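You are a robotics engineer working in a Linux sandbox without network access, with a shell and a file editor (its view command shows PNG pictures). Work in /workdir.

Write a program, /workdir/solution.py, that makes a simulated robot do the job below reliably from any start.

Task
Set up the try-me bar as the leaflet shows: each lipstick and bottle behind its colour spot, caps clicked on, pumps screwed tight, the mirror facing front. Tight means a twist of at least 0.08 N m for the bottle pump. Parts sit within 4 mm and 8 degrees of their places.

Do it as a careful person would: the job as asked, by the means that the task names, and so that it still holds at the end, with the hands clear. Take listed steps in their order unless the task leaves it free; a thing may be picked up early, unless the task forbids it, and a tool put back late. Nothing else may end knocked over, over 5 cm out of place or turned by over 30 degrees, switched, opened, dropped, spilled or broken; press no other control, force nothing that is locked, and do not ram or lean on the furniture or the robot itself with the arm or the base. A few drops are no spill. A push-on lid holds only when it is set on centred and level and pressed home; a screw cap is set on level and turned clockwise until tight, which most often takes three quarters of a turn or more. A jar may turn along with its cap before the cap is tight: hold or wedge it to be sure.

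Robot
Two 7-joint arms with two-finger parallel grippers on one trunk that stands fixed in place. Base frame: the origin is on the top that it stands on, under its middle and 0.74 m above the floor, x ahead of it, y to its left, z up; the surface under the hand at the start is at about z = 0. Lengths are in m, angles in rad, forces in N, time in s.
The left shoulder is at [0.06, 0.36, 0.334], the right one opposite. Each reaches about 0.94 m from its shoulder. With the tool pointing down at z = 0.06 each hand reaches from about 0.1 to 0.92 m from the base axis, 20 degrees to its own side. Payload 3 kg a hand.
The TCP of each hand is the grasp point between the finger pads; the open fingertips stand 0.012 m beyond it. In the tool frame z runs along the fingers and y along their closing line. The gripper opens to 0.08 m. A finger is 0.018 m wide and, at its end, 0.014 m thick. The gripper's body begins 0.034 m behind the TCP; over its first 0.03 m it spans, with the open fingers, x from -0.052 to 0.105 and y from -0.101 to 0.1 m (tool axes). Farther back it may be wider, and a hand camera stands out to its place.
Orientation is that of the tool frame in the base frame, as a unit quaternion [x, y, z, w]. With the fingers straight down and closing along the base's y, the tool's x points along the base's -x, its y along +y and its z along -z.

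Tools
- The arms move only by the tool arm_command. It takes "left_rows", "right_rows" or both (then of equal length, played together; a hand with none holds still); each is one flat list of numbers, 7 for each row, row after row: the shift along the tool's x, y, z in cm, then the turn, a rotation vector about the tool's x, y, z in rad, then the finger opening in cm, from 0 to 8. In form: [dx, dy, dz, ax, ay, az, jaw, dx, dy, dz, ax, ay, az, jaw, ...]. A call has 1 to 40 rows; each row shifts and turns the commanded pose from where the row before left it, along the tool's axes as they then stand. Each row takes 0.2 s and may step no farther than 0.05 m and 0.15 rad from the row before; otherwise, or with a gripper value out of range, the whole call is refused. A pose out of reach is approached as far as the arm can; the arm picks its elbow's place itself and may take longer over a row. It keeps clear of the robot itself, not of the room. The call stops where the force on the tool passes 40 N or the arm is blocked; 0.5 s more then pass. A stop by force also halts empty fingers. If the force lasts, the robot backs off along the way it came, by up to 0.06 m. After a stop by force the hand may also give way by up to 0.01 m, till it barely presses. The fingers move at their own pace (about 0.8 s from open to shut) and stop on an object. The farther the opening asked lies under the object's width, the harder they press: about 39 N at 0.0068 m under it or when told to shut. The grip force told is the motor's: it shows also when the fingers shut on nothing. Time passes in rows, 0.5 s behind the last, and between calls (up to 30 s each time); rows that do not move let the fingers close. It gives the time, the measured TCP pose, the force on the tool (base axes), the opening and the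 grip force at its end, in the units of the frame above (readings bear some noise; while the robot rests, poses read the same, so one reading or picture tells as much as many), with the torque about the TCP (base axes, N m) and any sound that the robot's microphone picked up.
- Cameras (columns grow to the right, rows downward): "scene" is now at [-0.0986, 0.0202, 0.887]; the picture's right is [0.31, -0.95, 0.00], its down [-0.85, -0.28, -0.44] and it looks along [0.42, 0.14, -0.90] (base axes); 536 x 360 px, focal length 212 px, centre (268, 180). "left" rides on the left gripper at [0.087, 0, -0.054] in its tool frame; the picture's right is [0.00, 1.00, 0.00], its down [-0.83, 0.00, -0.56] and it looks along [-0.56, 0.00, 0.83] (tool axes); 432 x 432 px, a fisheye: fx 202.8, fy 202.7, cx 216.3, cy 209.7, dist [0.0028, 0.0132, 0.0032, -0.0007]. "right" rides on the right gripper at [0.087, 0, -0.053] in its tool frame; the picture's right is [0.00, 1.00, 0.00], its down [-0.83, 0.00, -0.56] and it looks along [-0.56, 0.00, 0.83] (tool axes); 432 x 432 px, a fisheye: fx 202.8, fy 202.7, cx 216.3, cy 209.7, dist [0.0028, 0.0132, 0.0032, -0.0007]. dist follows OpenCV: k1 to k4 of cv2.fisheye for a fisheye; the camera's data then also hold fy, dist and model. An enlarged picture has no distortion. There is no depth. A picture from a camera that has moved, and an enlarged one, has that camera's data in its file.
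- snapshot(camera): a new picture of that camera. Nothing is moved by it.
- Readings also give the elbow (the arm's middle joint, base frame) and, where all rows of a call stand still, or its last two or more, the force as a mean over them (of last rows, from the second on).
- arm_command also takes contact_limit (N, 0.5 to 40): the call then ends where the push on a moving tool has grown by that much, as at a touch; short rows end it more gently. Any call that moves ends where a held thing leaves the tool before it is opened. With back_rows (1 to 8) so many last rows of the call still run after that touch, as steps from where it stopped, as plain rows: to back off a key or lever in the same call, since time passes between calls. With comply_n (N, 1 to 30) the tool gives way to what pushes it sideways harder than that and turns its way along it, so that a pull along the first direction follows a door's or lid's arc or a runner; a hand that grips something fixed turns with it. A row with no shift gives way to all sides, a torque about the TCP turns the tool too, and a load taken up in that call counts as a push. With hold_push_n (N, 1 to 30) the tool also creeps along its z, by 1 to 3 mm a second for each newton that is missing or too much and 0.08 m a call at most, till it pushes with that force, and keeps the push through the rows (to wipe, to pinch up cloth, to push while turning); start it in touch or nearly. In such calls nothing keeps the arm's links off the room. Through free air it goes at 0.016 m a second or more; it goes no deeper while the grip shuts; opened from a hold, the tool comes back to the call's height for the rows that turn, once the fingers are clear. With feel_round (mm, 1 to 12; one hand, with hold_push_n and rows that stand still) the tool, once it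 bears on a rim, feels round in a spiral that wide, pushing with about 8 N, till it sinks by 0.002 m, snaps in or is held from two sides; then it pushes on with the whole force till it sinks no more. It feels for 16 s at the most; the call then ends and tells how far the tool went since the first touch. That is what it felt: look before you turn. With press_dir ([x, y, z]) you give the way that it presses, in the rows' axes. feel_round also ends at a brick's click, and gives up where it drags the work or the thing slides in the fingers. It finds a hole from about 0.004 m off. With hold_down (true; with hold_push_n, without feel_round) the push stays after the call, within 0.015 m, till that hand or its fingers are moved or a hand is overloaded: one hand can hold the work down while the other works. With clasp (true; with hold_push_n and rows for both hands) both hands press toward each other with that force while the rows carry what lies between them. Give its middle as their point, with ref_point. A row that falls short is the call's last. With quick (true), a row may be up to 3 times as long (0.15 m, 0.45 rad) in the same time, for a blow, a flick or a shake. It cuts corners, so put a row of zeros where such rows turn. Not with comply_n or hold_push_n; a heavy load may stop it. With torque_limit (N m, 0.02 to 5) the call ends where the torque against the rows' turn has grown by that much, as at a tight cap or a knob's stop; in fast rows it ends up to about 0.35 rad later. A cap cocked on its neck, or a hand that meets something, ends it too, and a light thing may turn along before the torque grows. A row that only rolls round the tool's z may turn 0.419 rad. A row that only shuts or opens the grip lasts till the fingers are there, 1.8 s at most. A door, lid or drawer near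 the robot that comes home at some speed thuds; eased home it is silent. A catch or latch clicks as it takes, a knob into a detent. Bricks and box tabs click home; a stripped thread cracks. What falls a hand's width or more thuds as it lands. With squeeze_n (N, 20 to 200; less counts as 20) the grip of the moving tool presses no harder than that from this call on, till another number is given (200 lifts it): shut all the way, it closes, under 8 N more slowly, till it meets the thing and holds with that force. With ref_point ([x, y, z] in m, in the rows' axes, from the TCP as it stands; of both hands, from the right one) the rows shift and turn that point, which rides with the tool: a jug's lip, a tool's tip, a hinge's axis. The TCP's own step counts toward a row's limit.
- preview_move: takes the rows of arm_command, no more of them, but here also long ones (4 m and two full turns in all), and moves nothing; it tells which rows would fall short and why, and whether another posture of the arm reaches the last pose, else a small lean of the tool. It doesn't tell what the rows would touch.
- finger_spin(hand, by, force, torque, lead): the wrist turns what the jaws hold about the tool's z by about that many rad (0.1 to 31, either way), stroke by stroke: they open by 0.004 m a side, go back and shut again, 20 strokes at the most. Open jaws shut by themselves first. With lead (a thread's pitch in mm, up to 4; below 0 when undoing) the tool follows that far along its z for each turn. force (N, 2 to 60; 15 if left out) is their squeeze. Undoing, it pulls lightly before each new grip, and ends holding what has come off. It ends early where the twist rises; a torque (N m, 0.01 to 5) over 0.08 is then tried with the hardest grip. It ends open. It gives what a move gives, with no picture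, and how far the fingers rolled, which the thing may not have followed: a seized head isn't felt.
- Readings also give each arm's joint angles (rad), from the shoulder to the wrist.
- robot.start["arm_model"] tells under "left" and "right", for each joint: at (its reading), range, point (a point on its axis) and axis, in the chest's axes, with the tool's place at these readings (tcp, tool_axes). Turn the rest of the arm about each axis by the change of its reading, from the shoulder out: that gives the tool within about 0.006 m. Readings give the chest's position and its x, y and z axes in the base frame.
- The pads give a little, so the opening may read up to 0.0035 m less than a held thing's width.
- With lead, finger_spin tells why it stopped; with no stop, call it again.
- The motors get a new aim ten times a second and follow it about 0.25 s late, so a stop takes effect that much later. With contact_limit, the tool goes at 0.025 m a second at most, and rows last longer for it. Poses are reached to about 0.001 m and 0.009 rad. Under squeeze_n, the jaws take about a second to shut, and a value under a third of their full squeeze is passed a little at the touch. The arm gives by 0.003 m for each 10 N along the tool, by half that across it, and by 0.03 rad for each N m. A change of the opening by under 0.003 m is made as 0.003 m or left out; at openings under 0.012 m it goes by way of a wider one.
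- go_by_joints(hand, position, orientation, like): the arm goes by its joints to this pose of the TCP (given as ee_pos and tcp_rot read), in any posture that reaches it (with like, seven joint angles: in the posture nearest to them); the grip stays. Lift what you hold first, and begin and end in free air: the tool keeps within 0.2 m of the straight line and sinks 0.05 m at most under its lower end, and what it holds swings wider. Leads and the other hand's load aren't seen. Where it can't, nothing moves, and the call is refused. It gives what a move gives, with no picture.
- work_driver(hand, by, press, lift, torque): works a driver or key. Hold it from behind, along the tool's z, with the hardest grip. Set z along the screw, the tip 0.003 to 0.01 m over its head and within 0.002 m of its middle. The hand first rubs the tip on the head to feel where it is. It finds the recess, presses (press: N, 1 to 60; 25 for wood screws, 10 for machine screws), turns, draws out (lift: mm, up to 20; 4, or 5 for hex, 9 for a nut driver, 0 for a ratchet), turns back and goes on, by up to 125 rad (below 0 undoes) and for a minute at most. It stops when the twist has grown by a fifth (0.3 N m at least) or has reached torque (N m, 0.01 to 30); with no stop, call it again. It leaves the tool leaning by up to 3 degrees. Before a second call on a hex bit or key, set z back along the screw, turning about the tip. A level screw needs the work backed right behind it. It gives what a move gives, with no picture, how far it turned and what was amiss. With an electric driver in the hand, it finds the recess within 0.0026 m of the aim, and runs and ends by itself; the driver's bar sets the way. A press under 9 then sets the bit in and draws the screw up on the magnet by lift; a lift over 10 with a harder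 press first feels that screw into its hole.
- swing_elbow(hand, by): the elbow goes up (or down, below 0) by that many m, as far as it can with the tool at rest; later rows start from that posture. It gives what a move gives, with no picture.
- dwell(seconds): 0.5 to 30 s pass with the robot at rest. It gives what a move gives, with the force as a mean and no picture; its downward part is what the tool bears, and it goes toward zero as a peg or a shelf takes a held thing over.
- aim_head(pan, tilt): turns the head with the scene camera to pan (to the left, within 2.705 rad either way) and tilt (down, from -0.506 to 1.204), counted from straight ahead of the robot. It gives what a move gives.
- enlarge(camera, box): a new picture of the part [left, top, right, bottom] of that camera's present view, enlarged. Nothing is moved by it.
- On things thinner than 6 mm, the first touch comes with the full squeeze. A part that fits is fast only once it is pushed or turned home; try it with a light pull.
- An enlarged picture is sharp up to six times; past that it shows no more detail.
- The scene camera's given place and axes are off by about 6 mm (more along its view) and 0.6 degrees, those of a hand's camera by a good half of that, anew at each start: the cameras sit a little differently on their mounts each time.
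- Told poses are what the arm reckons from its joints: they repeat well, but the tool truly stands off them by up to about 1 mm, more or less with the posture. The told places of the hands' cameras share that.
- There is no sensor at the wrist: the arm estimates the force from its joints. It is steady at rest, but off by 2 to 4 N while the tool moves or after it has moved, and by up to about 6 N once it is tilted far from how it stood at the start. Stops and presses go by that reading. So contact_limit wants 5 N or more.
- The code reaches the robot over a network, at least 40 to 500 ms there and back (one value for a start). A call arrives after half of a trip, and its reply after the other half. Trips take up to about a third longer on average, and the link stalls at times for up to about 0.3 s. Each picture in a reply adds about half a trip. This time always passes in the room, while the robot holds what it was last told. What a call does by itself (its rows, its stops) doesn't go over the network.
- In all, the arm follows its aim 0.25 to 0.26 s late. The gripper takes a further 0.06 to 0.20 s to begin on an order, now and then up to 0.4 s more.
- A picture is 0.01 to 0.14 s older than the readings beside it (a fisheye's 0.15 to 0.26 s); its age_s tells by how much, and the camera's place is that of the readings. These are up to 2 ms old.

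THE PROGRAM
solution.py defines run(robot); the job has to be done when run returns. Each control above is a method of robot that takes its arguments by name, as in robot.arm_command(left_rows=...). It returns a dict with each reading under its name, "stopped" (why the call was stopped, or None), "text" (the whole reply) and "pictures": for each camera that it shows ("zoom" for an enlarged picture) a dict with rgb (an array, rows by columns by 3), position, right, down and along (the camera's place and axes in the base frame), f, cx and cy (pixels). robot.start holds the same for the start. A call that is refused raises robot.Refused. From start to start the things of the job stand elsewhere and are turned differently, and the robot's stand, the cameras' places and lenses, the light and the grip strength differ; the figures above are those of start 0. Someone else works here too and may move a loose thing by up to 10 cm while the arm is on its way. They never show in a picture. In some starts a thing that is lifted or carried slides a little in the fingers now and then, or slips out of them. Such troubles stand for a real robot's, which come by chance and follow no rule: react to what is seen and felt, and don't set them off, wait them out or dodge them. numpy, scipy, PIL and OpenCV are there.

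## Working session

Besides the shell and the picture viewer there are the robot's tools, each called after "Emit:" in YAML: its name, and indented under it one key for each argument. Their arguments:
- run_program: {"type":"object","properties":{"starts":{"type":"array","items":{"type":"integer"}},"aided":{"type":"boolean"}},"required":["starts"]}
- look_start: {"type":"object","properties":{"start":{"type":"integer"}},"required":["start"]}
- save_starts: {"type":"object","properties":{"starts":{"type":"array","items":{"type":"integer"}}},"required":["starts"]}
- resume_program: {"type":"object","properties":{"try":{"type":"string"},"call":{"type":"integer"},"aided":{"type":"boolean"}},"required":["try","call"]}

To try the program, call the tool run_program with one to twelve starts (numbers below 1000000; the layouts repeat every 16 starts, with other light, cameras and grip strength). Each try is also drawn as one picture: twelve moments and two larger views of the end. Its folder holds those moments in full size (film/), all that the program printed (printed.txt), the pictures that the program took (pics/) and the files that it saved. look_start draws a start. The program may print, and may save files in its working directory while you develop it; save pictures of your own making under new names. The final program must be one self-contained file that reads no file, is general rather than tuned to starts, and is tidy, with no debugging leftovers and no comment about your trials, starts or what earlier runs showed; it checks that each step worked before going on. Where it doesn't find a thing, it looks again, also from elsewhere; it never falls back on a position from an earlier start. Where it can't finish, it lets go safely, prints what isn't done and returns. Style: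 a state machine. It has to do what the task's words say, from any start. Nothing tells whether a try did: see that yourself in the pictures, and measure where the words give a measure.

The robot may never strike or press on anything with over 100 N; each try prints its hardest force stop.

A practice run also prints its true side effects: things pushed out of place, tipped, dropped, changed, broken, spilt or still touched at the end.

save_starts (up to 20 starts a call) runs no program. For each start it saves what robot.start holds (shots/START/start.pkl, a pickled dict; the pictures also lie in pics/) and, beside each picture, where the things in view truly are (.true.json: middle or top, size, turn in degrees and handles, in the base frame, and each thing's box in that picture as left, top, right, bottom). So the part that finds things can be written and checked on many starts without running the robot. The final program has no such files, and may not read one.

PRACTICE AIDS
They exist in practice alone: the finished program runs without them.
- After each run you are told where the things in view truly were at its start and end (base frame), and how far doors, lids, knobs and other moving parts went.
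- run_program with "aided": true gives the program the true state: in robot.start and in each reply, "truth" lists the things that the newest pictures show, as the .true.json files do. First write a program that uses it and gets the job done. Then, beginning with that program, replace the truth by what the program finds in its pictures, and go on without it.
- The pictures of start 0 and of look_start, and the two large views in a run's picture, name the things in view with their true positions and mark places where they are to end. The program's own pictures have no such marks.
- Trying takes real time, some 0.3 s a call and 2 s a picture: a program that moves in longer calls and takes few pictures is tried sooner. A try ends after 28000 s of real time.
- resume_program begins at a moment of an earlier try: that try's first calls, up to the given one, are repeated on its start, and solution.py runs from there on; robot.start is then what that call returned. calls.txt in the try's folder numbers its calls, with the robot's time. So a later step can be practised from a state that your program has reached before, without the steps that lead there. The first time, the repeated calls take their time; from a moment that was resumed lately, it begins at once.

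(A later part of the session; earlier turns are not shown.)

```bash
cd /workdir && cat src/p6_plan.py src/p7_job.py
```

```text
# ---------------------------------------------------------------- planning

TILTS = np.array([0, 12, 24, 36]) * DEG
JAW_SLACK, RELEASE_SLACK = 14 * MM, 9 * MM
STROKE = 1.0


@dataclass(eq=False)
class Place:
    """Where a thing belongs. seat is its pose in the bar's frame; it enters at the height entry over
    that, and rests at the height loose till it is fastened; on is the place that has to be done first."""
    kind: Kind
    seat: np.ndarray
    entry: float = 0.0
    loose: float = 0.0
    on: "Place" = None
    thing: Thing = None
    done: bool = False
    setbacks: int = 0

    @property
    def name(self):
        return f"{self.kind.name} of the {self.on.name}" if self.on else self.kind.name


def leaflet_steps(views, bar):
    """The places of the bar, step by step in the leaflet's order."""
    def pocket(kind, x, y, floor):
        return Place(kind, upright(x * MM, y * MM, floor * MM), (BAR_TOP - floor) * MM)

    bottles = [pocket(kind, x, 40, 10) for kind, x in zip(spot_order(views, bar, BOTTLES, SPOT_PLACES[4:]), BOTTLE_COLUMNS)]
    lipsticks = [pocket(kind, x, -28, 16)
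                 for kind, x in zip(spot_order(views, bar, LIPSTICKS, SPOT_PLACES[:4]), LIPSTICK_COLUMNS)]
    pumps = [Place(PUMP, raised(bottle.seat, 62 * MM), 59 * MM, 6 * MM, bottle) for bottle in bottles]
    caps = [Place(CAP, raised(lipstick.seat, 36 * MM), 35 * MM, 1 * MM, lipstick) for lipstick in lipsticks]
    return [bottles, pumps, [pocket(POT, 112, 40, 12)], [pocket(MIRROR, 36, 52, 10)], lipsticks, caps]


class Relief:
    """How high the given points stand over each place of the table, with wider and wider margins."""

    CELL, LOW, SIZE = 2 * MM, np.array([-0.1, -0.8]), np.array([500, 800])
    ASIDE = np.array([2, 4, 6, 10, 16, 24]) * MM
    ABOVE = np.array([1, 2, 3, 6, 12, 20]) * MM
    COSTS = np.array([np.inf, 12, 6, 3, 2, 1])

    def __init__(self, points):
        layers = [np.zeros(self.SIZE, np.float32)]
        np.maximum.at(layers[0], self.cells(points), np.float32(points[:, 2]))
        for more in np.diff(self.ASIDE, prepend=0):
            layers.append(cv2.dilate(layers[-1], disc(round(more / self.CELL))))
        self.layers = np.dstack(layers[1:])

    def cells(self, points):
        return tuple(np.int32((points[:, :2] - self.LOW) / self.CELL).clip(0, self.SIZE - 1).T)

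    def sunk(self, points):
        """For each margin aside, how far the points reach under the relief."""
        return (self.layers[self.cells(points)] - points[:, 2:]).max(0)

    def rise(self, points):
        """How far the points have to rise to be well clear."""
        return max(self.sunk(points)[-1] + self.ABOVE[-1], 0)

    def crowding(self, T, opening):
        """A cost for the hand in the pose T that grows as it nears things; infinite where it would touch."""
        skin = hand_shape(round(opening / MM)).skin(8 * MM)
        points, tips = apply(T, skin), skin[:, 2] > 0
        near = (self.sunk(points[tips]) > -MM) | (self.sunk(points[~tips]) > -self.ABOVE)
        return self.COSTS[near].sum()

    def blinds(self, T, point):
        """Whether something hides the point from the camera of a hand in the pose T."""
        return self.sunk(np.linspace((T @ CAMERA_MOUNT)[:3, 3], point, 30)[:-3])[0] > 0


def strain(arm, T):
    """A cost for the pose T that grows towards the arm's limits; infinite beyond them."""
    distance, _, twist = arm.posture(T)
    spare = min(distance - WRIST_NEAREST, (WRIST_FARTHEST - distance) / 5, (WRIST_TWIST - abs(twist)) / 10)
    return 1.5 * np.exp(-spare / 0.025) if spare > 0 and lean_of(T @ DOWN) < 56 * DEG else np.inf


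@functools.lru_cache
def holds(kind):
    """The ways to hold a thing of this kind: the tool's pose in the thing's frame, each with a cost."""
    hand, found = Shape(hand_shape(round(WIDE_OPEN / MM)).solids), []
    for (rank, height), tilt, yaw in itertools.product(enumerate(kind.grips), TILTS, (0, np.pi)[:1 + (kind is MIRROR)]):
        hold = upright(z=height * MM, yaw=yaw) @ DOWN @ pose(turn=(0, tilt, 0))
        if hand.distance(apply(inverse(hold), kind.shape.skin(2 * MM))).min() > 1.5 * MM:
            found.append((hold, 2.5 * rank + 8 * tilt))
    return found


@functools.lru_cache
def spins(kind):
    """The turns about its own axis that make no difference to a thing of this kind."""
    step = 2 * np.pi if kind is MIRROR else kind.shape.period or 15 * DEG
    return [upright(yaw=yaw) for yaw in np.arange(0, 2 * np.pi - DEG, step)]


@dataclass
class Plan:
    """How a thing gets to the pose goal, where it enters from the height entry; hold is the tool's pose
    in the thing's frame. With no goal it is screwed tight where it is; with no place it is only put aside."""
    cost: float
    arm: Arm
    thing: Thing
    hold: np.ndarray
    goal: np.ndarray = None
    entry: float = 0.0
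    place: Place = None


def pick_cost(arm, relief, thing, hold):
    T = thing.pose @ hold
    cost = strain(arm, T)
    if cost < np.inf:
        cost += relief.crowding(T, thing.kind.width + JAW_SLACK) + 3 * relief.blinds(T, raised(thing.pose, 8 * MM)[:3, 3])
    return cost


def put_cost(arm, relief, kind, goal, hold):
    """Like pick_cost; the camera is best kept in front, where the bar's spots show."""
    cost = strain(arm, goal @ hold)
    if cost < np.inf:
        cost += relief.crowding(goal @ hold, kind.width + RELEASE_SLACK) + 3 * (1 + hold[1, 0])
    return cost


def cheapest(cost, options):
    return min(((cost(option), option) for option in options), key=lambda pair: pair[0])


def carry_plans(arms, relief, thing, goal, place=None):
    """The best plan for each arm and each hold."""
    kind = thing.kind
    for arm, (hold, awkward) in itertools.product(arms, holds(kind)):
        picking, taken = cheapest(lambda spin: pick_cost(arm, relief, thing, spin @ hold), spins(kind))
        if picking < np.inf:
            putting, given = cheapest(lambda spin: put_cost(arm, relief, kind, goal, spin @ hold), spins(kind))
            yield Plan(awkward + picking + putting, arm, thing, taken @ hold, goal @ given @ inverse(taken),
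                       place.entry if place else 0.0, place)


def screw_plans(arms, relief, place):
    """The plans to grip a pump that sits on its bottle, with room for the strokes."""
    hold, _ = holds(PUMP)[0]
    for arm, spin in itertools.product(arms, spins(PUMP)):
        sweep = [place.thing.pose @ spin @ upright(yaw=-share * STROKE) @ hold for share in np.linspace(-0.2, 1.6, 7)]
        cost = np.mean([strain(arm, T) + relief.crowding(T, PUMP.width + JAW_SLACK) for T in sweep])
        yield Plan(cost, arm, place.thing, spin @ hold, place=place)


# ---------------------------------------------------------------- the job

CALIBRATION_POSES = ((0.04, 0.08, 0.27, 30), (0.02, -0.06, 0.21, 0), (0, 0.07, 0.2, -90),
                     (0.02, -0.1, 0.29, -90), (-0.02, 0, 0.23, -150))
VANTAGES = (((0.21, 0.08), (0.3, 0.08, -80)), ((0.52, 0.17), (0.42, 0.14, 0)), ((0.38, 0.42), (0.42, 0.3, 70)),
            ((0.38, 0.42), (0.55, 0.29, 105)), ((0.36, 0.22), (0.42, 0.34, -100)), ((0.38, 0.42), (0.48, 0.6, -91)))
OVER_GRIP = 45 * MM
SETBACKS_PER_PLACE, SETBACKS_IN_ALL = 6, 30

State = enum.Enum("State", "CALIBRATE SURVEY CHOOSE APPROACH REACH GRIP CARRY SEAT CLICK SCREW RELEASE INSPECT "
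                           "RECOVER FINISH END")


def patch(x, y, half):
    return corners_of((x - half, y - half, 0), (x + half, y + half, 0.06))


class Job:
    """The state machine: each state is the method of its name, which returns the next state."""

    def __init__(self, robot):
        self.rig, self.table = Rig(robot), Table()
        self.steps, self.plan = [], None
        self.in_hand = self.origin = self.wall = None
        self.surveys = self.setbacks = 0

    def run(self):
        state = State.CALIBRATE
        while state is not State.END:
            try:
                state = getattr(self, state.name.lower())()
            except (Setback, self.rig.robot.Refused) as setback:
                print(f"{state.name.lower()}: {setback}")
                self.setbacks += 1
                if self.plan and self.plan.place:
                    self.plan.place.setbacks += 1
                state = State.END if state is State.FINISH else State.RECOVER
        undone = [place.name for place in self.places if not place.done] if self.steps else ["everything"]
        print("Not done: " + ", ".join(undone) if undone else "The try-me bar is set up.")

    # ---- states

    def calibrate(self):
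        """Finds the bar, mends the three cameras on its spots and reads the spots' colours."""
        self.find_backdrop()
        bar = self.table.bar.pose = self.seek_bar()
        views = []
        for arm in self.rig.arms:
            poses = [upright(bar[0, 3] + x, bar[1, 3] + y * arm.sign, z, yaw * DEG * arm.sign)
                     for x, y, z, yaw in CALIBRATION_POSES]
            views += [self.look_from(arm, T, BAR.shape.around(bar, 15 * MM)) for T in poses]
            bar = calibrate(arm.camera, views[-len(poses):], bar, 0.05)
        self.park(*self.rig.arms)
        views.append(self.rig.look(BAR.shape.around(bar, 20 * MM)))
        self.table.bar.pose = calibrate(self.rig.camera, views[-1:], bar, 1e-5)
        self.steps = leaflet_steps(views, bar)
        return State.SURVEY

    def survey(self):
        """Looks over the whole table, each time from other sides, for what is lost."""
        views = list(self.hand_views())
        self.find_backdrop()
        views.append(self.rig.look(*(corners_of((x, y, 0), (x + 0.22, y + 0.4, 0.04))
                                     for x in (0.09, 0.29, 0.49) for y in (-0.53, -0.15, 0.23))))
        self.table.review(views, self.loose_things())
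        self.table.search(views)
        if not len(self.table.clutter):
            self.table.map_clutter(views)
        return State.CHOOSE

    def choose(self):
        """Plans the easiest move of the first step that is still open."""
        for step in self.steps:
            places = [place for place in step if not place.done and place.setbacks < SETBACKS_PER_PLACE
                      and (place.on is None or place.on.done)]
            if places:
                self.plan = self.first_in_reach(self.plans(places))
                if self.plan:
                    return State.APPROACH
                for place in places:
                    place.setbacks += 2
                raise Setback(f"the {places[0].kind.name} is not in sight, or not in reach")
        return State.FINISH

    def approach(self):
        """Goes over the thing and makes sure that it and its neighbours are still there."""
        arm, thing = self.plan.arm, self.plan.thing
        arm.jaw = thing.kind.width + JAW_SLACK
        goal = thing.pose @ self.plan.hold
        self.travel(arm, raised(goal, 0.28 - goal[2, 3]))
        near = [other for other in self.loose_things() if gap(other.pose, thing.pose) < 0.2]
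        self.table.review([arm.look(patch(*thing.pose[:2, 3], 0.11))], near)
        for other in near:
            if other.pose is None:
                raise Setback(f"the {other.kind.name} is no longer where it was")
        return State.REACH

    def reach(self):
        """Centres the open fingers over the thing and lowers them round it."""
        arm, thing, hold = self.plan.arm, self.plan.thing, self.plan.hold
        for _ in range(3):
            before = thing.pose
            arm.move(raised(before @ hold, OVER_GRIP))
            self.look_closely(arm, thing)
            if gap(before, thing.pose) < 2 * MM and norm(turn_of(inverse(before) @ thing.pose)) < 4 * DEG:
                break
        goal = thing.pose @ hold
        arm.settle(raised(goal, OVER_GRIP))
        if arm.feel_down(OVER_GRIP, 8)["stopped"]:
            raise Setback(f"the hand met something beside the {thing.kind.name}")
        arm.settle(goal)
        return State.SCREW if self.plan.goal is None else State.GRIP

    def grip(self):
        arm, thing = self.plan.arm, self.plan.thing
        arm.grip(0)
        if not arm.holds(thing.kind.width):
            raise Setback(f"the fingers did not close on the {thing.kind.name}")
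        self.look_closely(arm, thing)
        self.in_hand = inverse(self.plan.hold)
        self.in_hand[:3, 3] = (inverse(arm.tool) @ thing.pose)[:3, 3]
        self.origin, thing.pose = thing.pose, None
        return State.CARRY

    def carry(self):
        """Brings the thing over its place."""
        plan = self.plan
        over = raised(plan.goal, plan.entry + 20 * MM)
        self.travel(plan.arm, over @ inverse(self.in_hand))
        return State.SEAT

    def seat(self):
        """Lines the thing up with its place by sight and lowers it till it rests at the right depth."""
        arm, place, hover = self.plan.arm, self.plan.place, self.plan.entry + 5 * MM
        for nudge in (0, 1.2 * MM, -1.2 * MM):
            for _ in range(2):
                self.measure_load()
                goal = (self.measure_bar() if place else np.eye(4)) @ self.plan.goal @ inverse(self.in_hand)
                goal = pose(nudge * unit(goal[:3, 0] * (1, 1, 0))) @ goal
                arm.settle(raised(goal, hover), self.in_hand[:3, 3])
            for force in (6, 9):
                arm.feel_down(arm.tool[2, 3] - goal[2, 3] + 5 * MM, force)
                short = arm.tool[2, 3] - goal[2, 3] - (place.loose if place else 0)
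                if short < (2 if force == 6 else 5) * MM:
                    return State.CLICK if place and place.kind is CAP else State.RELEASE
            arm.move(raised(goal, hover))
        raise Setback(f"the {self.plan.thing.kind.name} does not go down into its place")

    def click(self):
        """Presses the cap home."""
        for force in (14, 20):
            self.plan.arm.feel_down(12 * MM, force)
        self.plan.place.done = True
        return State.RELEASE

    def screw(self):
        """Turns the pump, stroke by stroke, till it is tight."""
        arm, start = self.plan.arm, self.plan.arm.aim
        for _ in range(24):
            reply = self.rig.act("finger_spin", hand=arm.side, by=STROKE, force=20, torque=0.13, lead=3)
            arm.aim = arm.tool
            if reply["stopped"]:
                break
            arm.move(raised(start, arm.tool[2, 3] - start[2, 3]))
        if "torque asked for" not in (reply["stopped"] or ""):
            raise Setback("the pump did not get tight")
        self.plan.place.done = True
        return State.RELEASE

    def release(self):
        arm, thing, place = self.plan.arm, self.plan.thing, self.plan.place
        arm.grip(thing.kind.width + RELEASE_SLACK)
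        self.in_hand, thing.pose = None, self.plan.goal
        if place:
            place.thing = thing
            place.done |= not place.loose
            thing.pose = raised(self.table.bar.pose @ place.seat, 0 if place.done else place.loose)
        arm.move(raised(arm.aim, 60 * MM))
        return State.INSPECT

    def inspect(self):
        """Makes sure that the thing stands in its place."""
        arm, thing = self.plan.arm, self.plan.thing
        expected = thing.pose
        self.look_closely(arm, thing)
        if gap(expected, thing.pose) > 4 * MM:
            raise Setback(f"the {thing.kind.name} is off its place")
        return State.CHOOSE

    def recover(self):
        plan, self.plan = self.plan, None
        if self.setbacks > 4:
            return State.END
        if plan and self.in_hand is not None and plan.place and plan.arm.holds(plan.thing.kind.width):
            kind = plan.thing.kind
            self.plan = Plan(0, plan.arm, plan.thing, plan.hold, self.origin, {PUMP: 48 * MM, MIRROR: 18 * MM}.get(kind, 0))
            return State.CARRY
        if plan:
            self.in_hand = None
            plan.arm.grip(plan.thing.kind.width + JAW_SLACK)
            plan.arm.move(raised(plan.arm.aim, max(0.2 - plan.arm.aim[2, 3], 0)))
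        return State.SURVEY if self.steps else State.CALIBRATE

    def finish(self):
        self.park(*self.rig.arms)
        return State.END

    # ---- what is known

    @property
    def places(self):
        return [place for step in self.steps for place in step]

    def loose_things(self):
        placed = [place.thing for place in self.places]
        return [thing for thing in self.table.things[2:] if thing.pose is not None and thing not in placed]

    def relief(self, *but, fixtures=True):
        shapes = self.table.screens(*but)
        if fixtures:
            shapes += [STAND, (WALL, self.wall), *(arm.column for arm in self.rig.arms)]
        return Relief(np.concatenate([self.table.clutter, *(apply(T, shape.skin(3 * MM)) for shape, T in shapes)]))

    def plans(self, places):
        for place in places:
            if place.thing and place.kind is PUMP:
                return screw_plans(self.rig.arms, self.relief(place.thing), place)
        plans = []
        for thing in self.loose_things():
            own = [place for place in places if place.kind is thing.kind]
            relief = self.relief(thing) if own else None
            for place in own:
                plans += carry_plans(self.rig.arms, relief, thing, self.table.bar.pose @ place.seat, place)
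        return plans

    def first_in_reach(self, plans):
        for plan in sorted((plan for plan in plans if plan.cost < np.inf), key=lambda plan: plan.cost):
            self.park(*(arm for arm in self.rig.arms if arm is not plan.arm))
            if plan.arm.reaches(*(T @ plan.hold for T in (plan.thing.pose, plan.goal) if T is not None)):
                return plan
        return None

    # ---- moving

    def park(self, *arms):
        for arm in arms:
            if gap(arm.aim, arm.parked) > 20 * MM:
                arm.travel(arm.parked, arm.parked[2, 3])

    def travel(self, arm, goal):
        """Takes the hand and its load over everything on the way to the goal; the other arm makes way."""
        self.park(*(other for other in self.rig.arms if other is not arm))
        relief, skin = self.relief(fixtures=False), hand_shape(round(WIDE_OPEN / MM)).skin(8 * MM)
        level = max(arm.aim[2, 3], goal[2, 3])
        if self.in_hand is not None:
            skin = np.concatenate([skin, apply(self.in_hand, self.plan.thing.kind.shape.skin(8 * MM))])
        arm.travel(goal, level + max(relief.rise(apply(T, skin)) for T in arm.route(arm.aim, goal, level)
                                     if T[2, 3] > level - MM))

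    # ---- looking

    def look_from(self, arm, T, points):
        """A view of the points from a hand that points down from about the upright pose T."""
        self.travel(arm, arm.within_reach(upright(np.clip(T[0, 3], 0.22, 0.55), *T[1:3, 3], yaw_of(T)) @ DOWN))
        return arm.look(points)

    def hand_views(self):
        """Views of all the table from the hands, from other sides each time."""
        swing = upright(yaw=0.6 * np.sin(2 * self.surveys))
        self.surveys += 1
        for arm, ((u, v), (x, y, yaw)) in itertools.product(self.rig.arms, VANTAGES):
            T = upright(u, v * arm.sign) @ swing @ upright(x - u, (y - v) * arm.sign, 0.31, yaw * DEG * arm.sign)
            if strain(arm, upright(MM) @ arm.within_reach(T @ DOWN)) < np.inf:
                yield self.look_from(arm, T, patch(u, v * arm.sign, 0.15))

    def find_backdrop(self):
        self.park(*self.rig.arms)
        view = self.rig.look(corners_of((0.42, -0.3, 0), (0.75, 0.4, 0.27)))
        self.table.leaflet.pose = find_leaflet(view)
        self.wall = find_wall(view, self.table.leaflet.pose)

    def seek_bar(self):
        for view in itertools.chain([self.rig.look(corners_of((0.15, -0.3, 0), (0.6, 0.35, 0)))], self.hand_views()):
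            bar = find_bar(view)
            if bar is not None:
                return bar
        raise Setback("the bar is not in sight")

    def look_closely(self, arm, thing):
        view = arm.look(thing.kind.shape.around(thing.pose, 12 * MM)).behind(self.table.screens(thing))
        T = fit_resting([view], thing.kind.shape, thing.pose, 9 * MM, (0, -6 * DEG, 6 * DEG))
        thing.pose = T if likeness([view], thing.kind, T) > STILL_ALIKE else None
        if thing.pose is None:
            raise Setback(f"the {thing.kind.name} is not where it should be")

    def measure_load(self):
        arm, shape = self.plan.arm, self.plan.thing.kind.shape
        if not arm.holds(self.plan.thing.kind.width):
            raise Setback(f"the {self.plan.thing.kind.name} has left the fingers")
        T = arm.tool @ self.in_hand
        view = arm.look(shape.around(T, 12 * MM))
        T = search_edges([view], shape, [T], np.outer(np.arange(-24, 7), (0, 0, 0.5 * MM)), 0.4 * MM)
        T = fit_edges([view], shape, T, (1, 1, 0, 0, 0, 0), (1.2, 0.8, 0.6), axes=view.camera)
        outline_share([view], shape, T)
        self.in_hand = inverse(arm.tool) @ T

    def measure_bar(self):
        """The bar's pose as the working hand's camera sees it, in the frame that this arm reckons in."""
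        arm, bar = self.plan.arm, self.table.bar
        middle = apply(bar.pose, (self.plan.place.seat[0, 3], -20 * MM, BAR_TOP * MM))
        view = arm.look(middle + spread_over(0.08, 0.08))
        view = view.behind([*self.table.screens(bar), (self.plan.thing.kind.shape, arm.tool @ self.in_hand)])
        T = fit_edges([view], BAR.shape, fit_resting([view], BAR.shape, bar.pose, 5 * MM), (1, 1, 1, 0, 0, 1))
        if outline_share([view], BAR.shape, T) < 0.4:
            raise Setback("the bar is not where it was")
        return T @ inverse(bar.pose)


def run(robot):
    Job(robot).run()
```

```bash
cd /workdir && cat dev/build.sh dev/dbg.py dev/sub.py dev/log.py dev/util.py dev/lay.py; ls runs shots
```

```text
#!/bin/sh
cd /workdir && cat src/p*.py "$@" dev/dbg.py > solution.py && python3 -c "import solution"; rm -rf __pycache__

# ---- development logging
import pickle as _pk, time as _time, traceback as _tb, sys as _sys
LOG=[]; JOB=[None]; DET=[]; TRUTH=globals().get('TRUTH',('measure_load','approach','look_closely')); SEEN={}
def det(*a): DET.append(' '.join(str(x) for x in a))
_print=print
def print(*a): det('PRINT',*a); _print(*a)
def _six(T): return f"{np.round(T[:3,3]/MM,1)}{np.round(turn_of(T)/DEG,1)}"
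_act=Rig.act
def _extra(r): return [l for l in r['text'].split('\n') if not l.startswith(('t:','left','right','chest','head','stopped','truth'))]
def _act2(self,control,**a):
    r=_act(self,control,**a); self._n=getattr(self,'_n',0)+1
    h=a.get('hand') or ('left' if 'left_rows' in a else 'right')
    o={k[:7]:(round(v,2) if isinstance(v,float) else v) for k,v in a.items() if 'rows' not in k and k!='hand'}
    if o or r['stopped'] or _extra(r):
        det(f"    t={r['t']} {h[0]} {o} p={np.round(np.array(r[h+'_ee_pos'])*1000,1)} F={r[h+'_force']} o={r[h+'_opening']*1000:.1f}/{r[h+'_gripper_force']}",'TOUCH' if 'as much as' in (r['stopped'] or '') else r['stopped'] or '',_extra(r) or '')
    return r
Rig.act=_act2
_vi=View.__init__
def _vi2(self,p,m,w): _vi(self,p,m,w); self._pic=p
View.__init__=_vi2
def _wrap_look(cls):
    f=cls.look
    def look(self,*a):
        v=f(self,*a); rig=getattr(self,'rig',self); job=JOB[0]
        names=[fr.name for fr in _tb.extract_stack() if hasattr(Job,fr.name) and fr.name!='run']
        e=dict(tag='/'.join(names),hand=self.camera.name,pic=dict(v._pic,rgb=cv2.imencode('.png',np.uint8(np.round(v._pic['rgb'])))[1]),mend=self.camera.mend,white=self.camera.white,t=rig.readings['t'],
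               readings={k:x for k,x in rig.readings.items() if k.startswith(('left','right'))},things=[t.pose for t in job.table.things],
               in_hand=None if job.in_hand is None else job.in_hand.copy())
        if cls is Arm: e.update(tool=self.tool,opening=self.opening)
        if job.plan: e.update(thing=job.table.things.index(job.plan.thing),kind=job.plan.thing.kind.name,hold=job.plan.hold,goal=job.plan.goal)
        if 'truth' in rig.robot.start and names[-1] in TRUTH:
            e['truth']=rig.robot.snapshot(camera=self.camera.name)['truth']
            for t in e['truth']:
                c=np.array(t['centre']); old=SEEN.setdefault(t['name'],[np.array(u['centre']) for u in rig.robot.start['truth'] if u['name']==t['name']])
                if t['foot_top_z'][0]<.009 and all(norm(c-o)>.004 for o in old):
                    if len(old)>=(4 if 'cap' in t['name'] else 2 if t['name']=='bottle pump' else 1): det('  MOVED',t['name'],c,'tilt',t['tilt'],'from',old if len(old)<3 else '','seen at',e['tag'],len(LOG))
                    old.append(c)
            k=job.plan.thing.kind.name.split()[-1]
            ts=[t for t in e['truth'] if t['name'].endswith(k)]
            if ts:
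                t=e['true']=min(ts,key=lambda t:norm(np.array(t['centre'])-self.tool[:3,3]))
                nom=self.tool@inverse(job.plan.hold)
                if names[-1]=='measure_load': det('      true-nominal (cam,y,up)',np.round((np.array(t['centre'])-apply(nom,job.plan.thing.kind.shape.middle))@upright(yaw=yaw_of(self.tool))[:3,:3]/MM,1),'tilt',t['tilt'],'nominal tilt',round(lean_of(nom)/DEG,1))
        v._id=len(LOG); LOG.append(e); return v
    cls.look=look
_wrap_look(Arm); _wrap_look(Rig)
LAST={}
def _keep(name):
    f=globals()[name]
    def g(*a,**k): LAST[name]=r=f(*a,**k); return r
    globals()[name]=g
_keep('likeness'); _keep('outline_share')
def _after(cls,name,say,before=lambda *a:None):
    f=getattr(cls,name)
    def g(self,*a,**k):
        b=before(self,*a); r=None
        try: r=f(self,*a,**k); return r
        finally:
            try:
                s=say(self,r,b,*a)
                if s: det(s)
            except Exception as x: det('dbg',name,repr(x))
    setattr(cls,name,g)
def _plan(j,r,b):
    p=j.plan
    if p and r is not State.FINISH: return f"== t={j.rig.readings['t']} {p.thing.kind.name}->{p.place and p.place.name} {p.arm.side} cost {p.cost:.1f} h{p.hold[2,3]/MM:.0f} tilt{lean_of(p.hold@DOWN)/DEG:.0f} at {np.round(p.thing.pose[:2,3]/MM)} cpu {_time.process_time()-b:.1f}"
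_after(Job,'choose',_plan,lambda j:_time.process_time())
_after(Job,'survey',lambda j,r,b:f"survey t={j.rig.readings['t']} wall {j.wall[0,3]:.3f} "+' '.join(t.kind.name[:3]+(str(np.int32(t.pose[:2,3]/MM)) if t.pose is not None else ' LOST') for t in j.table.things))
_after(Job,'look_closely',lambda j,r,b,arm,t,*a:f"  close#{len(LOG)-1} {LOG[-1]['tag'].split('/')[0]} like {LAST['likeness']:.2f} "+(_six(inverse(arm.tool)@t.pose@inverse(b)@arm.tool) if t.pose is not None else 'LOST'),lambda j,arm,t,*a:t.pose)
_after(Job,'measure_load',lambda j,r,b,*a:f"  load#{len(LOG)-1} share {LAST['outline_share']:.2f} "+_six(j.in_hand@j.plan.hold))
_after(Job,'measure_bar',lambda j,r,b,*a:f"  bar#{len(LOG)-1} share {LAST['outline_share']:.2f} "+(_six(inverse(b@j.plan.place.seat)@r@b@j.plan.place.seat) if r is not None else ''),lambda j,*a:j.table.bar.pose)
_after(Arm,'reaches',lambda a,r,b,*g:None if r else f"  UNREACHABLE {a.side} {[np.round(a.posture(T),2) for T in g]}")
def run(robot):
    pm=robot.preview_move
    class R:
        def __getattr__(s,n): return getattr(robot0,n)
        def preview_move(s,**k):
            r=pm(**k)
            if 'every row is in reach' not in r['text']: det('  PREVIEW',r['text'][:500])
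            return r
    robot0=robot; robot=R()
    np.set_printoptions(precision=2,suppress=True,linewidth=200)
    try:
        JOB[0]=Job(robot); JOB[0].run()
    except Exception: print(_tb.format_exc()[-1200:])
    finally:
        _pk.dump(LOG,open('log.pkl','wb')); open('detail.txt','w').write('\n'.join(DET)+'\n'); np.save('clutter.npy',JOB[0].table.clutter)
import glob
def sub(n, old, new, count=1):
    path=glob.glob(f'/workdir/src/p{n}*.py')[0] if isinstance(n,int) else n
    s=open(path).read(); assert old in s,(path,old); open(path,'w').write(s.replace(old,new,count))
def between(n,start,end,new):
    path=glob.glob(f'/workdir/src/p{n}*.py')[0] if isinstance(n,int) else n
    s=open(path).read(); i=s.index(start); j=s.index(end,i+1) if end else len(s); open(path,'w').write(s[:i]+new+s[j:])
from util import *
KINDS=[t.kind for t in Table().things]
def load(run):
    L=pickle.load(open(glob.glob(f'/workdir/runs/{run}/log.pkl')[0],'rb')); return L
def view_of(e,screens=True):
    v=View(dict(e['pic'],rgb=cv2.imdecode(e['pic']['rgb'],1)),e['mend'],e['white'])
    if 'tool' in e: v.screens=[(Shape(hand_shape(round(e['opening']/MM)).drawn),e['tool'])]
    return v
def items(e):
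    it=[(k.shape,T) for k,T in zip(KINDS,e['things']) if T is not None]
    if e['in_hand'] is not None and 'tool' in e: it.append((KINDS[e['thing']].shape,e['tool']@e['in_hand']))
    return it
if __name__=='__main__':
    ims=[];lab=[]
    for spec in sys.argv[1].split(';'):
        run,ix=spec.split(':',1); L=load(run)
        for i in eval(ix,{'L':L,'tag':lambda t:[i for i,e in enumerate(L) if t in e['tag']]}):
            ims.append(draw(view_of(L[i]),items(L[i]) if len(sys.argv)<5 else [],float(sys.argv[3]))); lab.append(f"{i} {L[i]['tag']}")
    sheet(ims,'/workdir/v/a.png',int(sys.argv[2]),1,lab)
import os; os.environ["OMP_NUM_THREADS"]=os.environ["OPENBLAS_NUM_THREADS"]="1"
import pickle,sys,glob,numpy as np,cv2
sys.path.insert(0,'/workdir/dev'); from show import sheet
np.set_printoptions(precision=2,suppress=True,linewidth=160)
for _f in sorted(glob.glob('/workdir/src/p*.py')): exec(compile(open(_f).read(),_f,'exec'))
def draw(v,items,s=1):
    im=cv2.resize(np.uint8(v.rgb.clip(0,255)),None,fx=s,fy=s,interpolation=cv2.INTER_CUBIC)
    for sh,T in items:
        for u in v.outline(sh,T)[1]: cv2.circle(im,tuple(np.int32(((u+.5)*s-.5)*16)),10,(0,255,0),-1,cv2.LINE_AA,4)
    return im[::-1,::-1] if v.size[0]==432 else im
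from util import *
import json
def layout(s):
    T={}
    for f in glob.glob(f'/workdir/shots/{s}/pics/*.true.json'):
        for t in json.load(open(f))['things']: T[(t['name'],tuple(t['centre']))]=t
    f=f'/workdir/runs/011_start{s}/truth.pkl'
    if len(T)<16 and os.path.exists(f):
        for t in pickle.load(open(f,'rb'))['truth']: T[(t['name'],tuple(t['centre']))]=t
    return list(T.values())
def short(n): return n.replace(' tester','').replace('tester ','').replace('bottle pump','pump').replace('lipstick cap','cap').replace('try-me bar leaflet','leaflet').replace('try-me ','')
def true_pose(t,kind=None):
    T=upright(t['centre'][0],t['centre'][1],t['foot_top_z'][0],t['yaw']*DEG)
    if kind is LEAFLET: T=T@upright(y=-.096)@LEAFLET.stance
    if kind is MIRROR and T[2,3]<.006: T=T@upright(y=-.0033,z=-.004)@MIRROR.stance
    if kind is PUMP: T=raised(T,.048)
    return T
if __name__=='__main__':
    for s in range(16):
        L=layout(s); print(s,[(short(t['name']),t['centre'][:2],t['size'],t['yaw']) for t in L if 'case' in t['name'] or 'holder' in t['name'] or 'rest' in t['name']], len(L))
runs:
002_start1
003_start1
004_start1
005_start1
006_start1
007_start1
008_start6
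009_start6
010_start7
010_start8
011_start0
011_start10
011_start11
011_start13
011_start14
011_start15
011_start2
011_start4
011_start5
011_start7
011_start8
011_start9
012_start6
013_start6
014_start6
015_start0
015_start1
015_start6
016_start0
016_start1
016_start2
016_start3
016_start4
016_start5

shots:
0
1
10
11
12
13
14
15
2
3
4
5
6
7
8
9
```

```bash
cd /workdir && ls runs/016_start2 runs/016_start2/film start0 start0/pics; sed -n 1,140p runs/016_start2/detail.txt | cut -c1-220
```

```text
runs/016_start2:
calls.txt
clutter.npy
detail.txt
film
film.png
log.pkl
pics
printed.txt
solution.py

runs/016_start2/film:
00_0s.png
01_40s.png
02_81s.png
03_157s.png
04_236s.png
05_340s.png
06_477s.png
07_676s.png
08_881s.png
09_1087s.png
10_1275s.png
11_1440s.png

start0:
pics

start0/pics:
000_left.json
000_left.png
000_right.json
000_right.png
000_scene.json
000_scene.png
survey t=124.9 wall 0.738 bar[366  32] lea[491 106] pec[ 386 -161] buf[ 431 -308] rub[367 224] cor[257 254] pet[428 292] plu[279 317] pum[ 265 -237] pum[ 278 -207] pum[ 253 -266] mir[443 422] mir[443 422] swa[ 510 -232] 
== t=124.9 pecan bottle->pecan bottle right cost 0.4 h54 tilt0 at [ 386. -161.] cpu 0.2
  close#26 reach like 0.87 [-0.4  0.7  0. ][ 0.  -0.   0.1]
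    t=170.5 r {'contact': 8} p=[ 385.4 -162.1   52.4] F=[-0.3, 0.1, 0.2] o=50.2/0.0  
  close#27 grip like 0.64 [-0.6 -0.3 -0. ][-0.   0.  -0.9]
      true-nominal (cam,y,up) [-0.4 -0.3 -0.4] tilt 0 nominal tilt 0.3
  load#28 share 0.79 [-0.8  1.2 -0.5][-0. -0.  0.]
  bar#29 share 0.69 [ 0.2 -0.1  0.1][ 0.   0.  -0.1]
      true-nominal (cam,y,up) [-1.   0.  -0.1] tilt 0 nominal tilt 0.3
  load#30 share 0.80 [-0.7  1.2  0. ][ 0. -0. -0.]
  bar#31 share 0.65 [-0.5 -0.1 -0.4][ 0.  0. -0.]
    t=194.5 r {'contact': 6} p=[408.  76.  64.] F=[0.3, -0.6, 0.5] o=35.7/22.5 TOUCH 
  close#32 inspect like 1.13 [ 0.3  0.4 -0. ][ 0. -0. -0.]
== t=197.2 buff bottle->buff bottle right cost 19.7 h60 tilt24 at [ 432. -308.] cpu 0.1
  close#34 reach like 1.18 [0.  0.4 0. ][ 0.2 -0.  -0.5]
    t=214.4 r {'contact': 8} p=[ 431.  -308.4   59.9] F=[-0.7, -0.5, 1.5] o=49.8/0.1  
  close#35 grip like 0.95 [-0.4  0.2 -0.2][-0.1 -0.   0.3]
      true-nominal (cam,y,up) [ 0.7  0.5 -0. ] tilt 0 nominal tilt 0.2
  load#36 share 0.74 [-0.6  0.1  0.3][ 0. -0.  0.]
  bar#37 share 0.57 [1.  0.3 0.7][ 0.   0.  -0.1]
      true-nominal (cam,y,up) [1.3 0.2 0.5] tilt 0 nominal tilt 0.1
  load#38 share 0.79 [-0.4  0.1  0.4][ 0. -0.  0.]
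  bar#39 share 0.59 [1.1 0.1 0.6][ 0.   0.  -0.1]
    t=235.6 r {'contact': 6} p=[411.4 142.1  88.5] F=[-2.3, -0.3, 1.2] o=35.7/22.4 TOUCH 
    t=239.0 r {'contact': 9} p=[411.2 142.5  69.9] F=[-2.9, -0.4, 2.9] o=35.7/22.7 TOUCH 
  close#40 inspect like 1.25 [0.4 0.3 0.2][-0.2  0.   0.5]
== t=250.8 pump->pump of the buff bottle left cost 7.5 h14 tilt0 at [ 279. -208.] cpu 1.0
  close#42 reach like 1.18 [-0.3  0.2  0. ][-0. -0.  0.]
    t=271.6 l {'contact': 8} p=[ 279.  -208.7   69.3] F=[-0.8, 0.3, -1.0] o=39.5/0.0  
  close#43 grip like 0.87 [-1.  -0.6 -0. ][-0. -0.  0.]
      true-nominal (cam,y,up) [-0.3  0.   0.5] tilt 1 nominal tilt 0.3
  load#44 share 0.73 [-0.5  0.8 -0.6][-0. -0. -0.]
  bar#45 share 0.65 [ 0.4 -0.4 -0.7][ 0.  0. -0.]
      true-nominal (cam,y,up) [-0.7  0.4  0. ] tilt 1 nominal tilt 0.3
  load#46 share 0.67 [-0.3  0.6 -0.4][ 0.  0. -0.]
  bar#47 share 0.65 [ 0.4 -0.6 -0.7][ 0.  0. -0.]
    t=294.6 l {'contact': 6} p=[410.8 141.4  92.9] F=[-0.7, -2.4, 0.8] o=25.1/22.5 TOUCH 
  close#48 inspect like 1.09 [ 0.2 -0.8  0. ][ 0. -0.  0.]
== t=297.3 pump->pump of the buff bottle left cost 3.5 h14 tilt0 at [411. 142.] cpu 0.2
  close#50 reach like 1.13 [-0.1  0.  -0. ][-0.  0.  0.]
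    t=313.5 l {'contact': 8} p=[411.2 141.7  91.7] F=[2.4, -1.6, 0.0] o=38.8/0.1  
    t=321.3 l {'by': 1.0, 'force': 20, 'torque': 0.13, 'lead': 3} p=[411.2 142.1  91.2] F=[-0.4, 0.3, -0.3] o=38.8/0.1  ['fingers rolled: 0.995', 'strokes: 1']
    t=330.6 l {'by': 1.0, 'force': 20, 'torque': 0.13, 'lead': 3} p=[411.  142.   90.4] F=[-0.7, 0.1, 0.2] o=38.8/0.0  ['fingers rolled: 0.995', 'strokes: 1']
    t=340.4 l {'by': 1.0, 'force': 20, 'torque': 0.13, 'lead': 3} p=[411.1 141.8  89.6] F=[-1.9, 2.3, 2.3] o=38.8/0.1  ['fingers rolled: 0.995', 'strokes: 1']
    t=350.0 l {'by': 1.0, 'force': 20, 'torque': 0.13, 'lead': 3} p=[411.1 142.1  89.2] F=[-0.3, 0.5, -0.5] o=39.1/0.0  ['fingers rolled: 0.995', 'strokes: 1']
    t=359.8 l {'by': 1.0, 'force': 20, 'torque': 0.13, 'lead': 3} p=[411.  142.1  89. ] F=[-2.2, -0.3, 0.3] o=39.1/0.0  ['fingers rolled: 0.995', 'strokes: 1']
    t=369.6 l {'by': 1.0, 'force': 20, 'torque': 0.13, 'lead': 3} p=[410.3 142.8  88.5] F=[-1.5, 1.8, -0.9] o=39.1/0.0  ['fingers rolled: 0.995', 'strokes: 1']
    t=379.4 l {'by': 1.0, 'force': 20, 'torque': 0.13, 'lead': 3} p=[411.  141.5  88. ] F=[0.8, -0.5, 0.4] o=39.1/0.0  ['fingers rolled: 0.995', 'strokes: 1']
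    t=389.2 l {'by': 1.0, 'force': 20, 'torque': 0.13, 'lead': 3} p=[410.8 141.5  87.2] F=[-0.8, 0.9, 0.3] o=39.1/0.1  ['fingers rolled: 0.995', 'strokes: 1']
    t=399.0 l {'by': 1.0, 'force': 20, 'torque': 0.13, 'lead': 3} p=[410.7 141.6  86.7] F=[0.6, 0.9, -0.3] o=38.8/0.1  ['fingers rolled: 0.995', 'strokes: 1']
    t=408.8 l {'by': 1.0, 'force': 20, 'torque': 0.13, 'lead': 3} p=[410.9 141.6  86.3] F=[0.2, -0.2, -0.2] o=38.8/0.1  ['fingers rolled: 0.995', 'strokes: 1']
    t=418.6 l {'by': 1.0, 'force': 20, 'torque': 0.13, 'lead': 3} p=[410.7 141.8  85.9] F=[0.0, -1.0, -0.5] o=38.8/0.1  ['fingers rolled: 0.995', 'strokes: 1']
    t=428.4 l {'by': 1.0, 'force': 20, 'torque': 0.13, 'lead': 3} p=[411.1 142.   85.8] F=[-0.8, -1.5, -0.8] o=38.8/0.1  ['fingers rolled: 0.995', 'strokes: 1']
    t=444.1 l {'by': 1.0, 'force': 20, 'torque': 0.13, 'lead': 3} p=[410.7 142.   84.8] F=[-1.0, -0.6, -0.8] o=38.8/0.0 the twist at the wrist rose to the torque asked for ['fingers rolled: 0.367', 'strokes: 2']
  close#51 inspect like 1.12 [-0.6 -0.3 -0. ][0. 0. 0.]
== t=446.8 pump->pump of the pecan bottle left cost 7.8 h14 tilt0 at [ 253. -266.] cpu 0.2
  close#53 reach like 1.22 [-0.1  0.8  0. ][-0.  0.  0.]
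    t=463.6 l {'contact': 8} p=[ 253.  -266.5   69.4] F=[-0.6, -0.7, -0.4] o=38.8/0.1  
  close#54 grip like 0.89 [-0.5 -0.6  0. ][-0.  0. -0.]
      true-nominal (cam,y,up) [0.5 0.3 0.7] tilt 0 nominal tilt 0.0
  load#55 share 0.69 [-0.1  0.7 -0.6][ 0.  0. -0.]
  bar#56 share 0.71 [ 0.5 -0.3 -0.3][ 0.  0. -0.]
      true-nominal (cam,y,up) [0.1 0.3 0.7] tilt 0 nominal tilt 0.0
  load#57 share 0.72 [ 0.1  0.6 -1. ][ 0.  0. -0.]
  bar#58 share 0.71 [ 0.5 -0.2 -0.1][ 0.  0. -0.]
    t=488.9 l {'contact': 6} p=[408.9  75.   92. ] F=[-2.5, 0.2, 1.5] o=25.1/22.9 TOUCH 
  close#59 inspect like 1.05 [ 0.4 -0.1  0. ][ 0. -0.  0.]
== t=491.6 pump->pump of the pecan bottle left cost 4.4 h14 tilt0 at [408.  77.] cpu 0.2
  close#61 reach like 0.98 [-0.5  0.1  0. ][-0.  0.  0.]
    t=508.3 l {'contact': 8} p=[408.8  76.8  91.5] F=[-1.5, 0.3, 0.9] o=39.1/0.0  
    t=519.4 l {'by': 1.0, 'force': 20, 'torque': 0.13, 'lead': 3} p=[408.3  76.1  92.3] F=[-0.8, -0.1, 2.6] o=39.1/0.0  ['fingers rolled: 0.995', 'strokes: 1']
    t=529.2 l {'by': 1.0, 'force': 20, 'torque': 0.13, 'lead': 3} p=[408.4  76.   91.5] F=[-1.5, 0.0, -1.5] o=39.1/0.1  ['fingers rolled: 0.995', 'strokes: 1']
    t=539.0 l {'by': 1.0, 'force': 20, 'torque': 0.13, 'lead': 3} p=[408.4  76.5  91.1] F=[-1.3, 0.3, 1.0] o=38.8/0.0  ['fingers rolled: 0.995', 'strokes: 1']
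    t=548.8 l {'by': 1.0, 'force': 20, 'torque': 0.13, 'lead': 3} p=[408.6  76.5  90.3] F=[-1.7, -1.8, 0.2] o=38.8/0.0  ['fingers rolled: 0.995', 'strokes: 1']
    t=558.4 l {'by': 1.0, 'force': 20, 'torque': 0.13, 'lead': 3} p=[409.   76.6  89.9] F=[-0.3, -0.1, 0.9] o=38.8/0.1  ['fingers rolled: 0.995', 'strokes: 1']
    t=568.0 l {'by': 1.0, 'force': 20, 'torque': 0.13, 'lead': 3} p=[407.8  76.3  89.5] F=[-0.6, -0.3, 1.2] o=38.8/0.0  ['fingers rolled: 0.995', 'strokes: 1']
    t=577.6 l {'by': 1.0, 'force': 20, 'torque': 0.13, 'lead': 3} p=[409.2  76.7  89.2] F=[-0.7, -0.5, -0.1] o=39.1/0.0  ['fingers rolled: 0.995', 'strokes: 1']
    t=587.1 l {'by': 1.0, 'force': 20, 'torque': 0.13, 'lead': 3} p=[408.8  76.9  88.9] F=[-1.5, -1.0, -0.2] o=39.1/0.0  ['fingers rolled: 0.995', 'strokes: 1']
    t=596.7 l {'by': 1.0, 'force': 20, 'torque': 0.13, 'lead': 3} p=[408.9  76.1  88.1] F=[0.0, 0.7, -0.4] o=39.1/0.1  ['fingers rolled: 0.995', 'strokes: 1']
    t=606.5 l {'by': 1.0, 'force': 20, 'torque': 0.13, 'lead': 3} p=[408.4  76.   87.8] F=[-1.2, -0.9, 0.0] o=39.1/0.0  ['fingers rolled: 0.995', 'strokes: 1']
    t=616.0 l {'by': 1.0, 'force': 20, 'torque': 0.13, 'lead': 3} p=[408.4  76.   87.5] F=[-0.5, 0.0, 0.6] o=38.8/0.1  ['fingers rolled: 0.995', 'strokes: 1']
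    t=625.0 l {'by': 1.0, 'force': 20, 'torque': 0.13, 'lead': 3} p=[408.8  76.7  86.7] F=[-1.3, -2.2, -1.0] o=38.8/0.1  ['fingers rolled: 0.995', 'strokes: 1']
    t=641.4 l {'by': 1.0, 'force': 20, 'torque': 0.13, 'lead': 3} p=[408.4  76.9  86. ] F=[0.2, -1.0, 1.9] o=38.8/0.1 the twist at the wrist rose to the torque asked for ['fingers rolled: 0.541', 'strokes: 2']
  close#62 inspect like 1.08 [-0.2 -0.2 -0. ][ 0.  0. -0.]
== t=651.3 swab pot->swab pot right cost 0.2 h51 tilt0 at [ 511. -233.] cpu 0.4
  close#64 reach like 0.82 [0.6 2.1 0. ][-0. -0.  0.]
  close#65 reach like 0.84 [ 0.2 -0.3 -0. ][-0. -0.  0.]
    t=671.3 r {'contact': 8} p=[ 509.3 -231.8   49.4] F=[-0.3, -0.1, 0.7] o=49.8/0.1  
  close#66 grip like 0.62 [-0.8  1.2  0. ][-0. -0.  0.]
      true-nominal (cam,y,up) [ 1.3  0.3 -0.7] tilt 0 nominal tilt 0.3
  load#67 share 0.57 [-1.3  1.   0.9][ 0.  0. -0.]
  bar#68 share 0.73 [-0.5 -0.4 -0.5][ 0.   0.  -0.1]
      true-nominal (cam,y,up) [ 1.1  0.6 -0.5] tilt 0 nominal tilt 0.3
  load#69 share 0.69 [-1.1  0.7  0.5][0. 0. 0.]
  bar#70 share 0.74 [-0.6 -0.2 -0.4][ 0.   0.  -0.1]
    t=688.5 r {'contact': 6} p=[402.7 -81.7  82.4] F=[0.4, 0.5, 0.1] o=35.3/22.4 TOUCH 
    t=691.5 r {'contact': 9} p=[402.3 -82.3  63.8] F=[0.8, -2.5, 1.7] o=35.3/22.7 TOUCH 
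  close#71 inspect like 0.44 [ 0.3 -0.1  0. ][-0. -0.  0.]
== t=701.0 mirror->mirror left cost 3.3 h110 tilt0 at [443. 423.] cpu 0.1
  close#73 reach like 1.00 [-0.8  0.5 -0. ][-0.  -0.  -0.1]
    t=717.6 l {'contact': 8} p=[448.2 418.8 112.4] F=[-1.7, -0.8, 0.5] o=19.8/0.1  
  close#74 grip like 0.78 [ 0.4  0.1 -0. ][ 0.  -0.  -0.4]
      true-nominal (cam,y,up) [-1.2  0.3  0.3] tilt 0 nominal tilt 0.7
  load#75 share 0.70 [-0.4  0.1  2.3][ 0.  0. -0.]
  bar#76 share 0.57 [ 0.5 -0.2  0. ][0. 0. 0.]
      true-nominal (cam,y,up) [-1.3 -0.5 -0.2] tilt 1 nominal tilt 0.5
  load#77 share 0.82 [-0.3 -0.  -0.6][ 0.  0. -0.]
  bar#78 share 0.67 [ 1.  -1.1 -0.8][0. 0. 0.]
    t=739.0 l {'contact': 6} p=[417.5  -6.7 138.2] F=[-2.9, -0.8, -1.1] o=5.7/22.8 TOUCH 
    t=742.4 l {'contact': 9} p=[417.5  -6.4 119.8] F=[-0.8, -0.1, -1.2] o=5.7/23.0 TOUCH 
  close#79 inspect like 1.08 [-0.5  0.3 -0. ][ 0.   0.  -0.2]
== t=745.0 petal lipstick->petal lipstick left cost 1.2 h41 tilt0 at [428. 293.] cpu 0.2
  close#81 reach like 1.05 [ 0.4 -0.5  0. ][-0.  -0.  -3.5]
    t=763.3 l {'contact': 8} p=[428.2 291.9  39.5] F=[0.0, 0.7, -0.8] o=33.8/0.1  
  close#82 grip like 0.95 [0.2 0.6 0. ][ 0.  -0.  -1.5]
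      true-nominal (cam,y,up) [-0.2  0.3 -0.5] tilt 0 nominal tilt 0.1
  load#83 share 0.68 [0.5 0.5 0.4][ 0. -0.  0.]
  bar#84 share 0.71 [ 0.5 -0.2 -0.2][ 0.   0.  -0.1]
      true-nominal (cam,y,up) [ 0.3  0.4 -0.3] tilt 0 nominal tilt 0.5
  load#85 share 0.62 [ 0.6  0.6 -0. ][0. 0. 0.]
  bar#86 share 0.69 [ 0.2 -0.2  0.6][0.  0.  0.1]
    t=784.6 l {'contact': 6} p=[338.4  -0.6  57.4] F=[-1.6, 2.0, -0.2] o=19.4/22.6 TOUCH 
  close#87 inspect like 0.92 [-0.  -0.3 -0. ][-0.  -0.   2.4]
== t=794.8 plum lipstick->plum lipstick right cost 7.0 h41 tilt0 at [279. 317.] cpu 0.1
  close#89 reach like 1.03 [0.3 0.4 0. ][ 0.   0.  -5.5]
  close#90 reach like 0.98 [ 0.3 -0.3 -0. ][-0.  -0.   0.5]
    t=818.1 r {'contact': 8} p=[279.  317.3  39.6] F=[-0.5, 0.5, 0.6] o=33.1/0.1  
  close#91 grip like 0.88 [-0.5  0.8 -0. ][ 0.  -0.  -0.7]
      true-nominal (cam,y,up) [ 0.6 -0.5  0.2] tilt 0 nominal tilt 0.4
  load#92 share 0.55 [-0.3  0.7  0.1][-0. -0. -0.]
  bar#93 share 0.82 [-0.6  0.2 -0.2][ 0.  0. -0.]
      true-nominal (cam,y,up) [0.4 0.4 0.8] tilt 0 nominal tilt 0.3
  load#94 share 0.70 [-0.1  1.2  0.3][-0.  0. -0.]
  bar#95 share 0.81 [-0.6  0.5 -0.4][ 0.  0. -0.]
    t=841.1 r {'contact': 6} p=[335.8 -66.3  56.6] F=[-0.6, 0.1, 3.0] o=19.4/23.2 TOUCH 
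  close#96 inspect like 0.85 [-0.1  0.9  0. ][-0.   0.  -5.4]
== t=850.8 ruby lipstick->ruby lipstick left cost 12.0 h41 tilt12 at [368. 224.] cpu 0.1
  close#98 reach like 1.02 [-0.6 -0.3 -0.1][ 0.8 -0.  -3.7]
    t=869.4 l {'contact': 8} p=[368.3 223.4  41.3] F=[-1.4, -1.9, 1.2] o=33.4/0.0  
  close#99 grip like 0.98 [0.  0.2 0. ][-0.3  0.   1.3]
```

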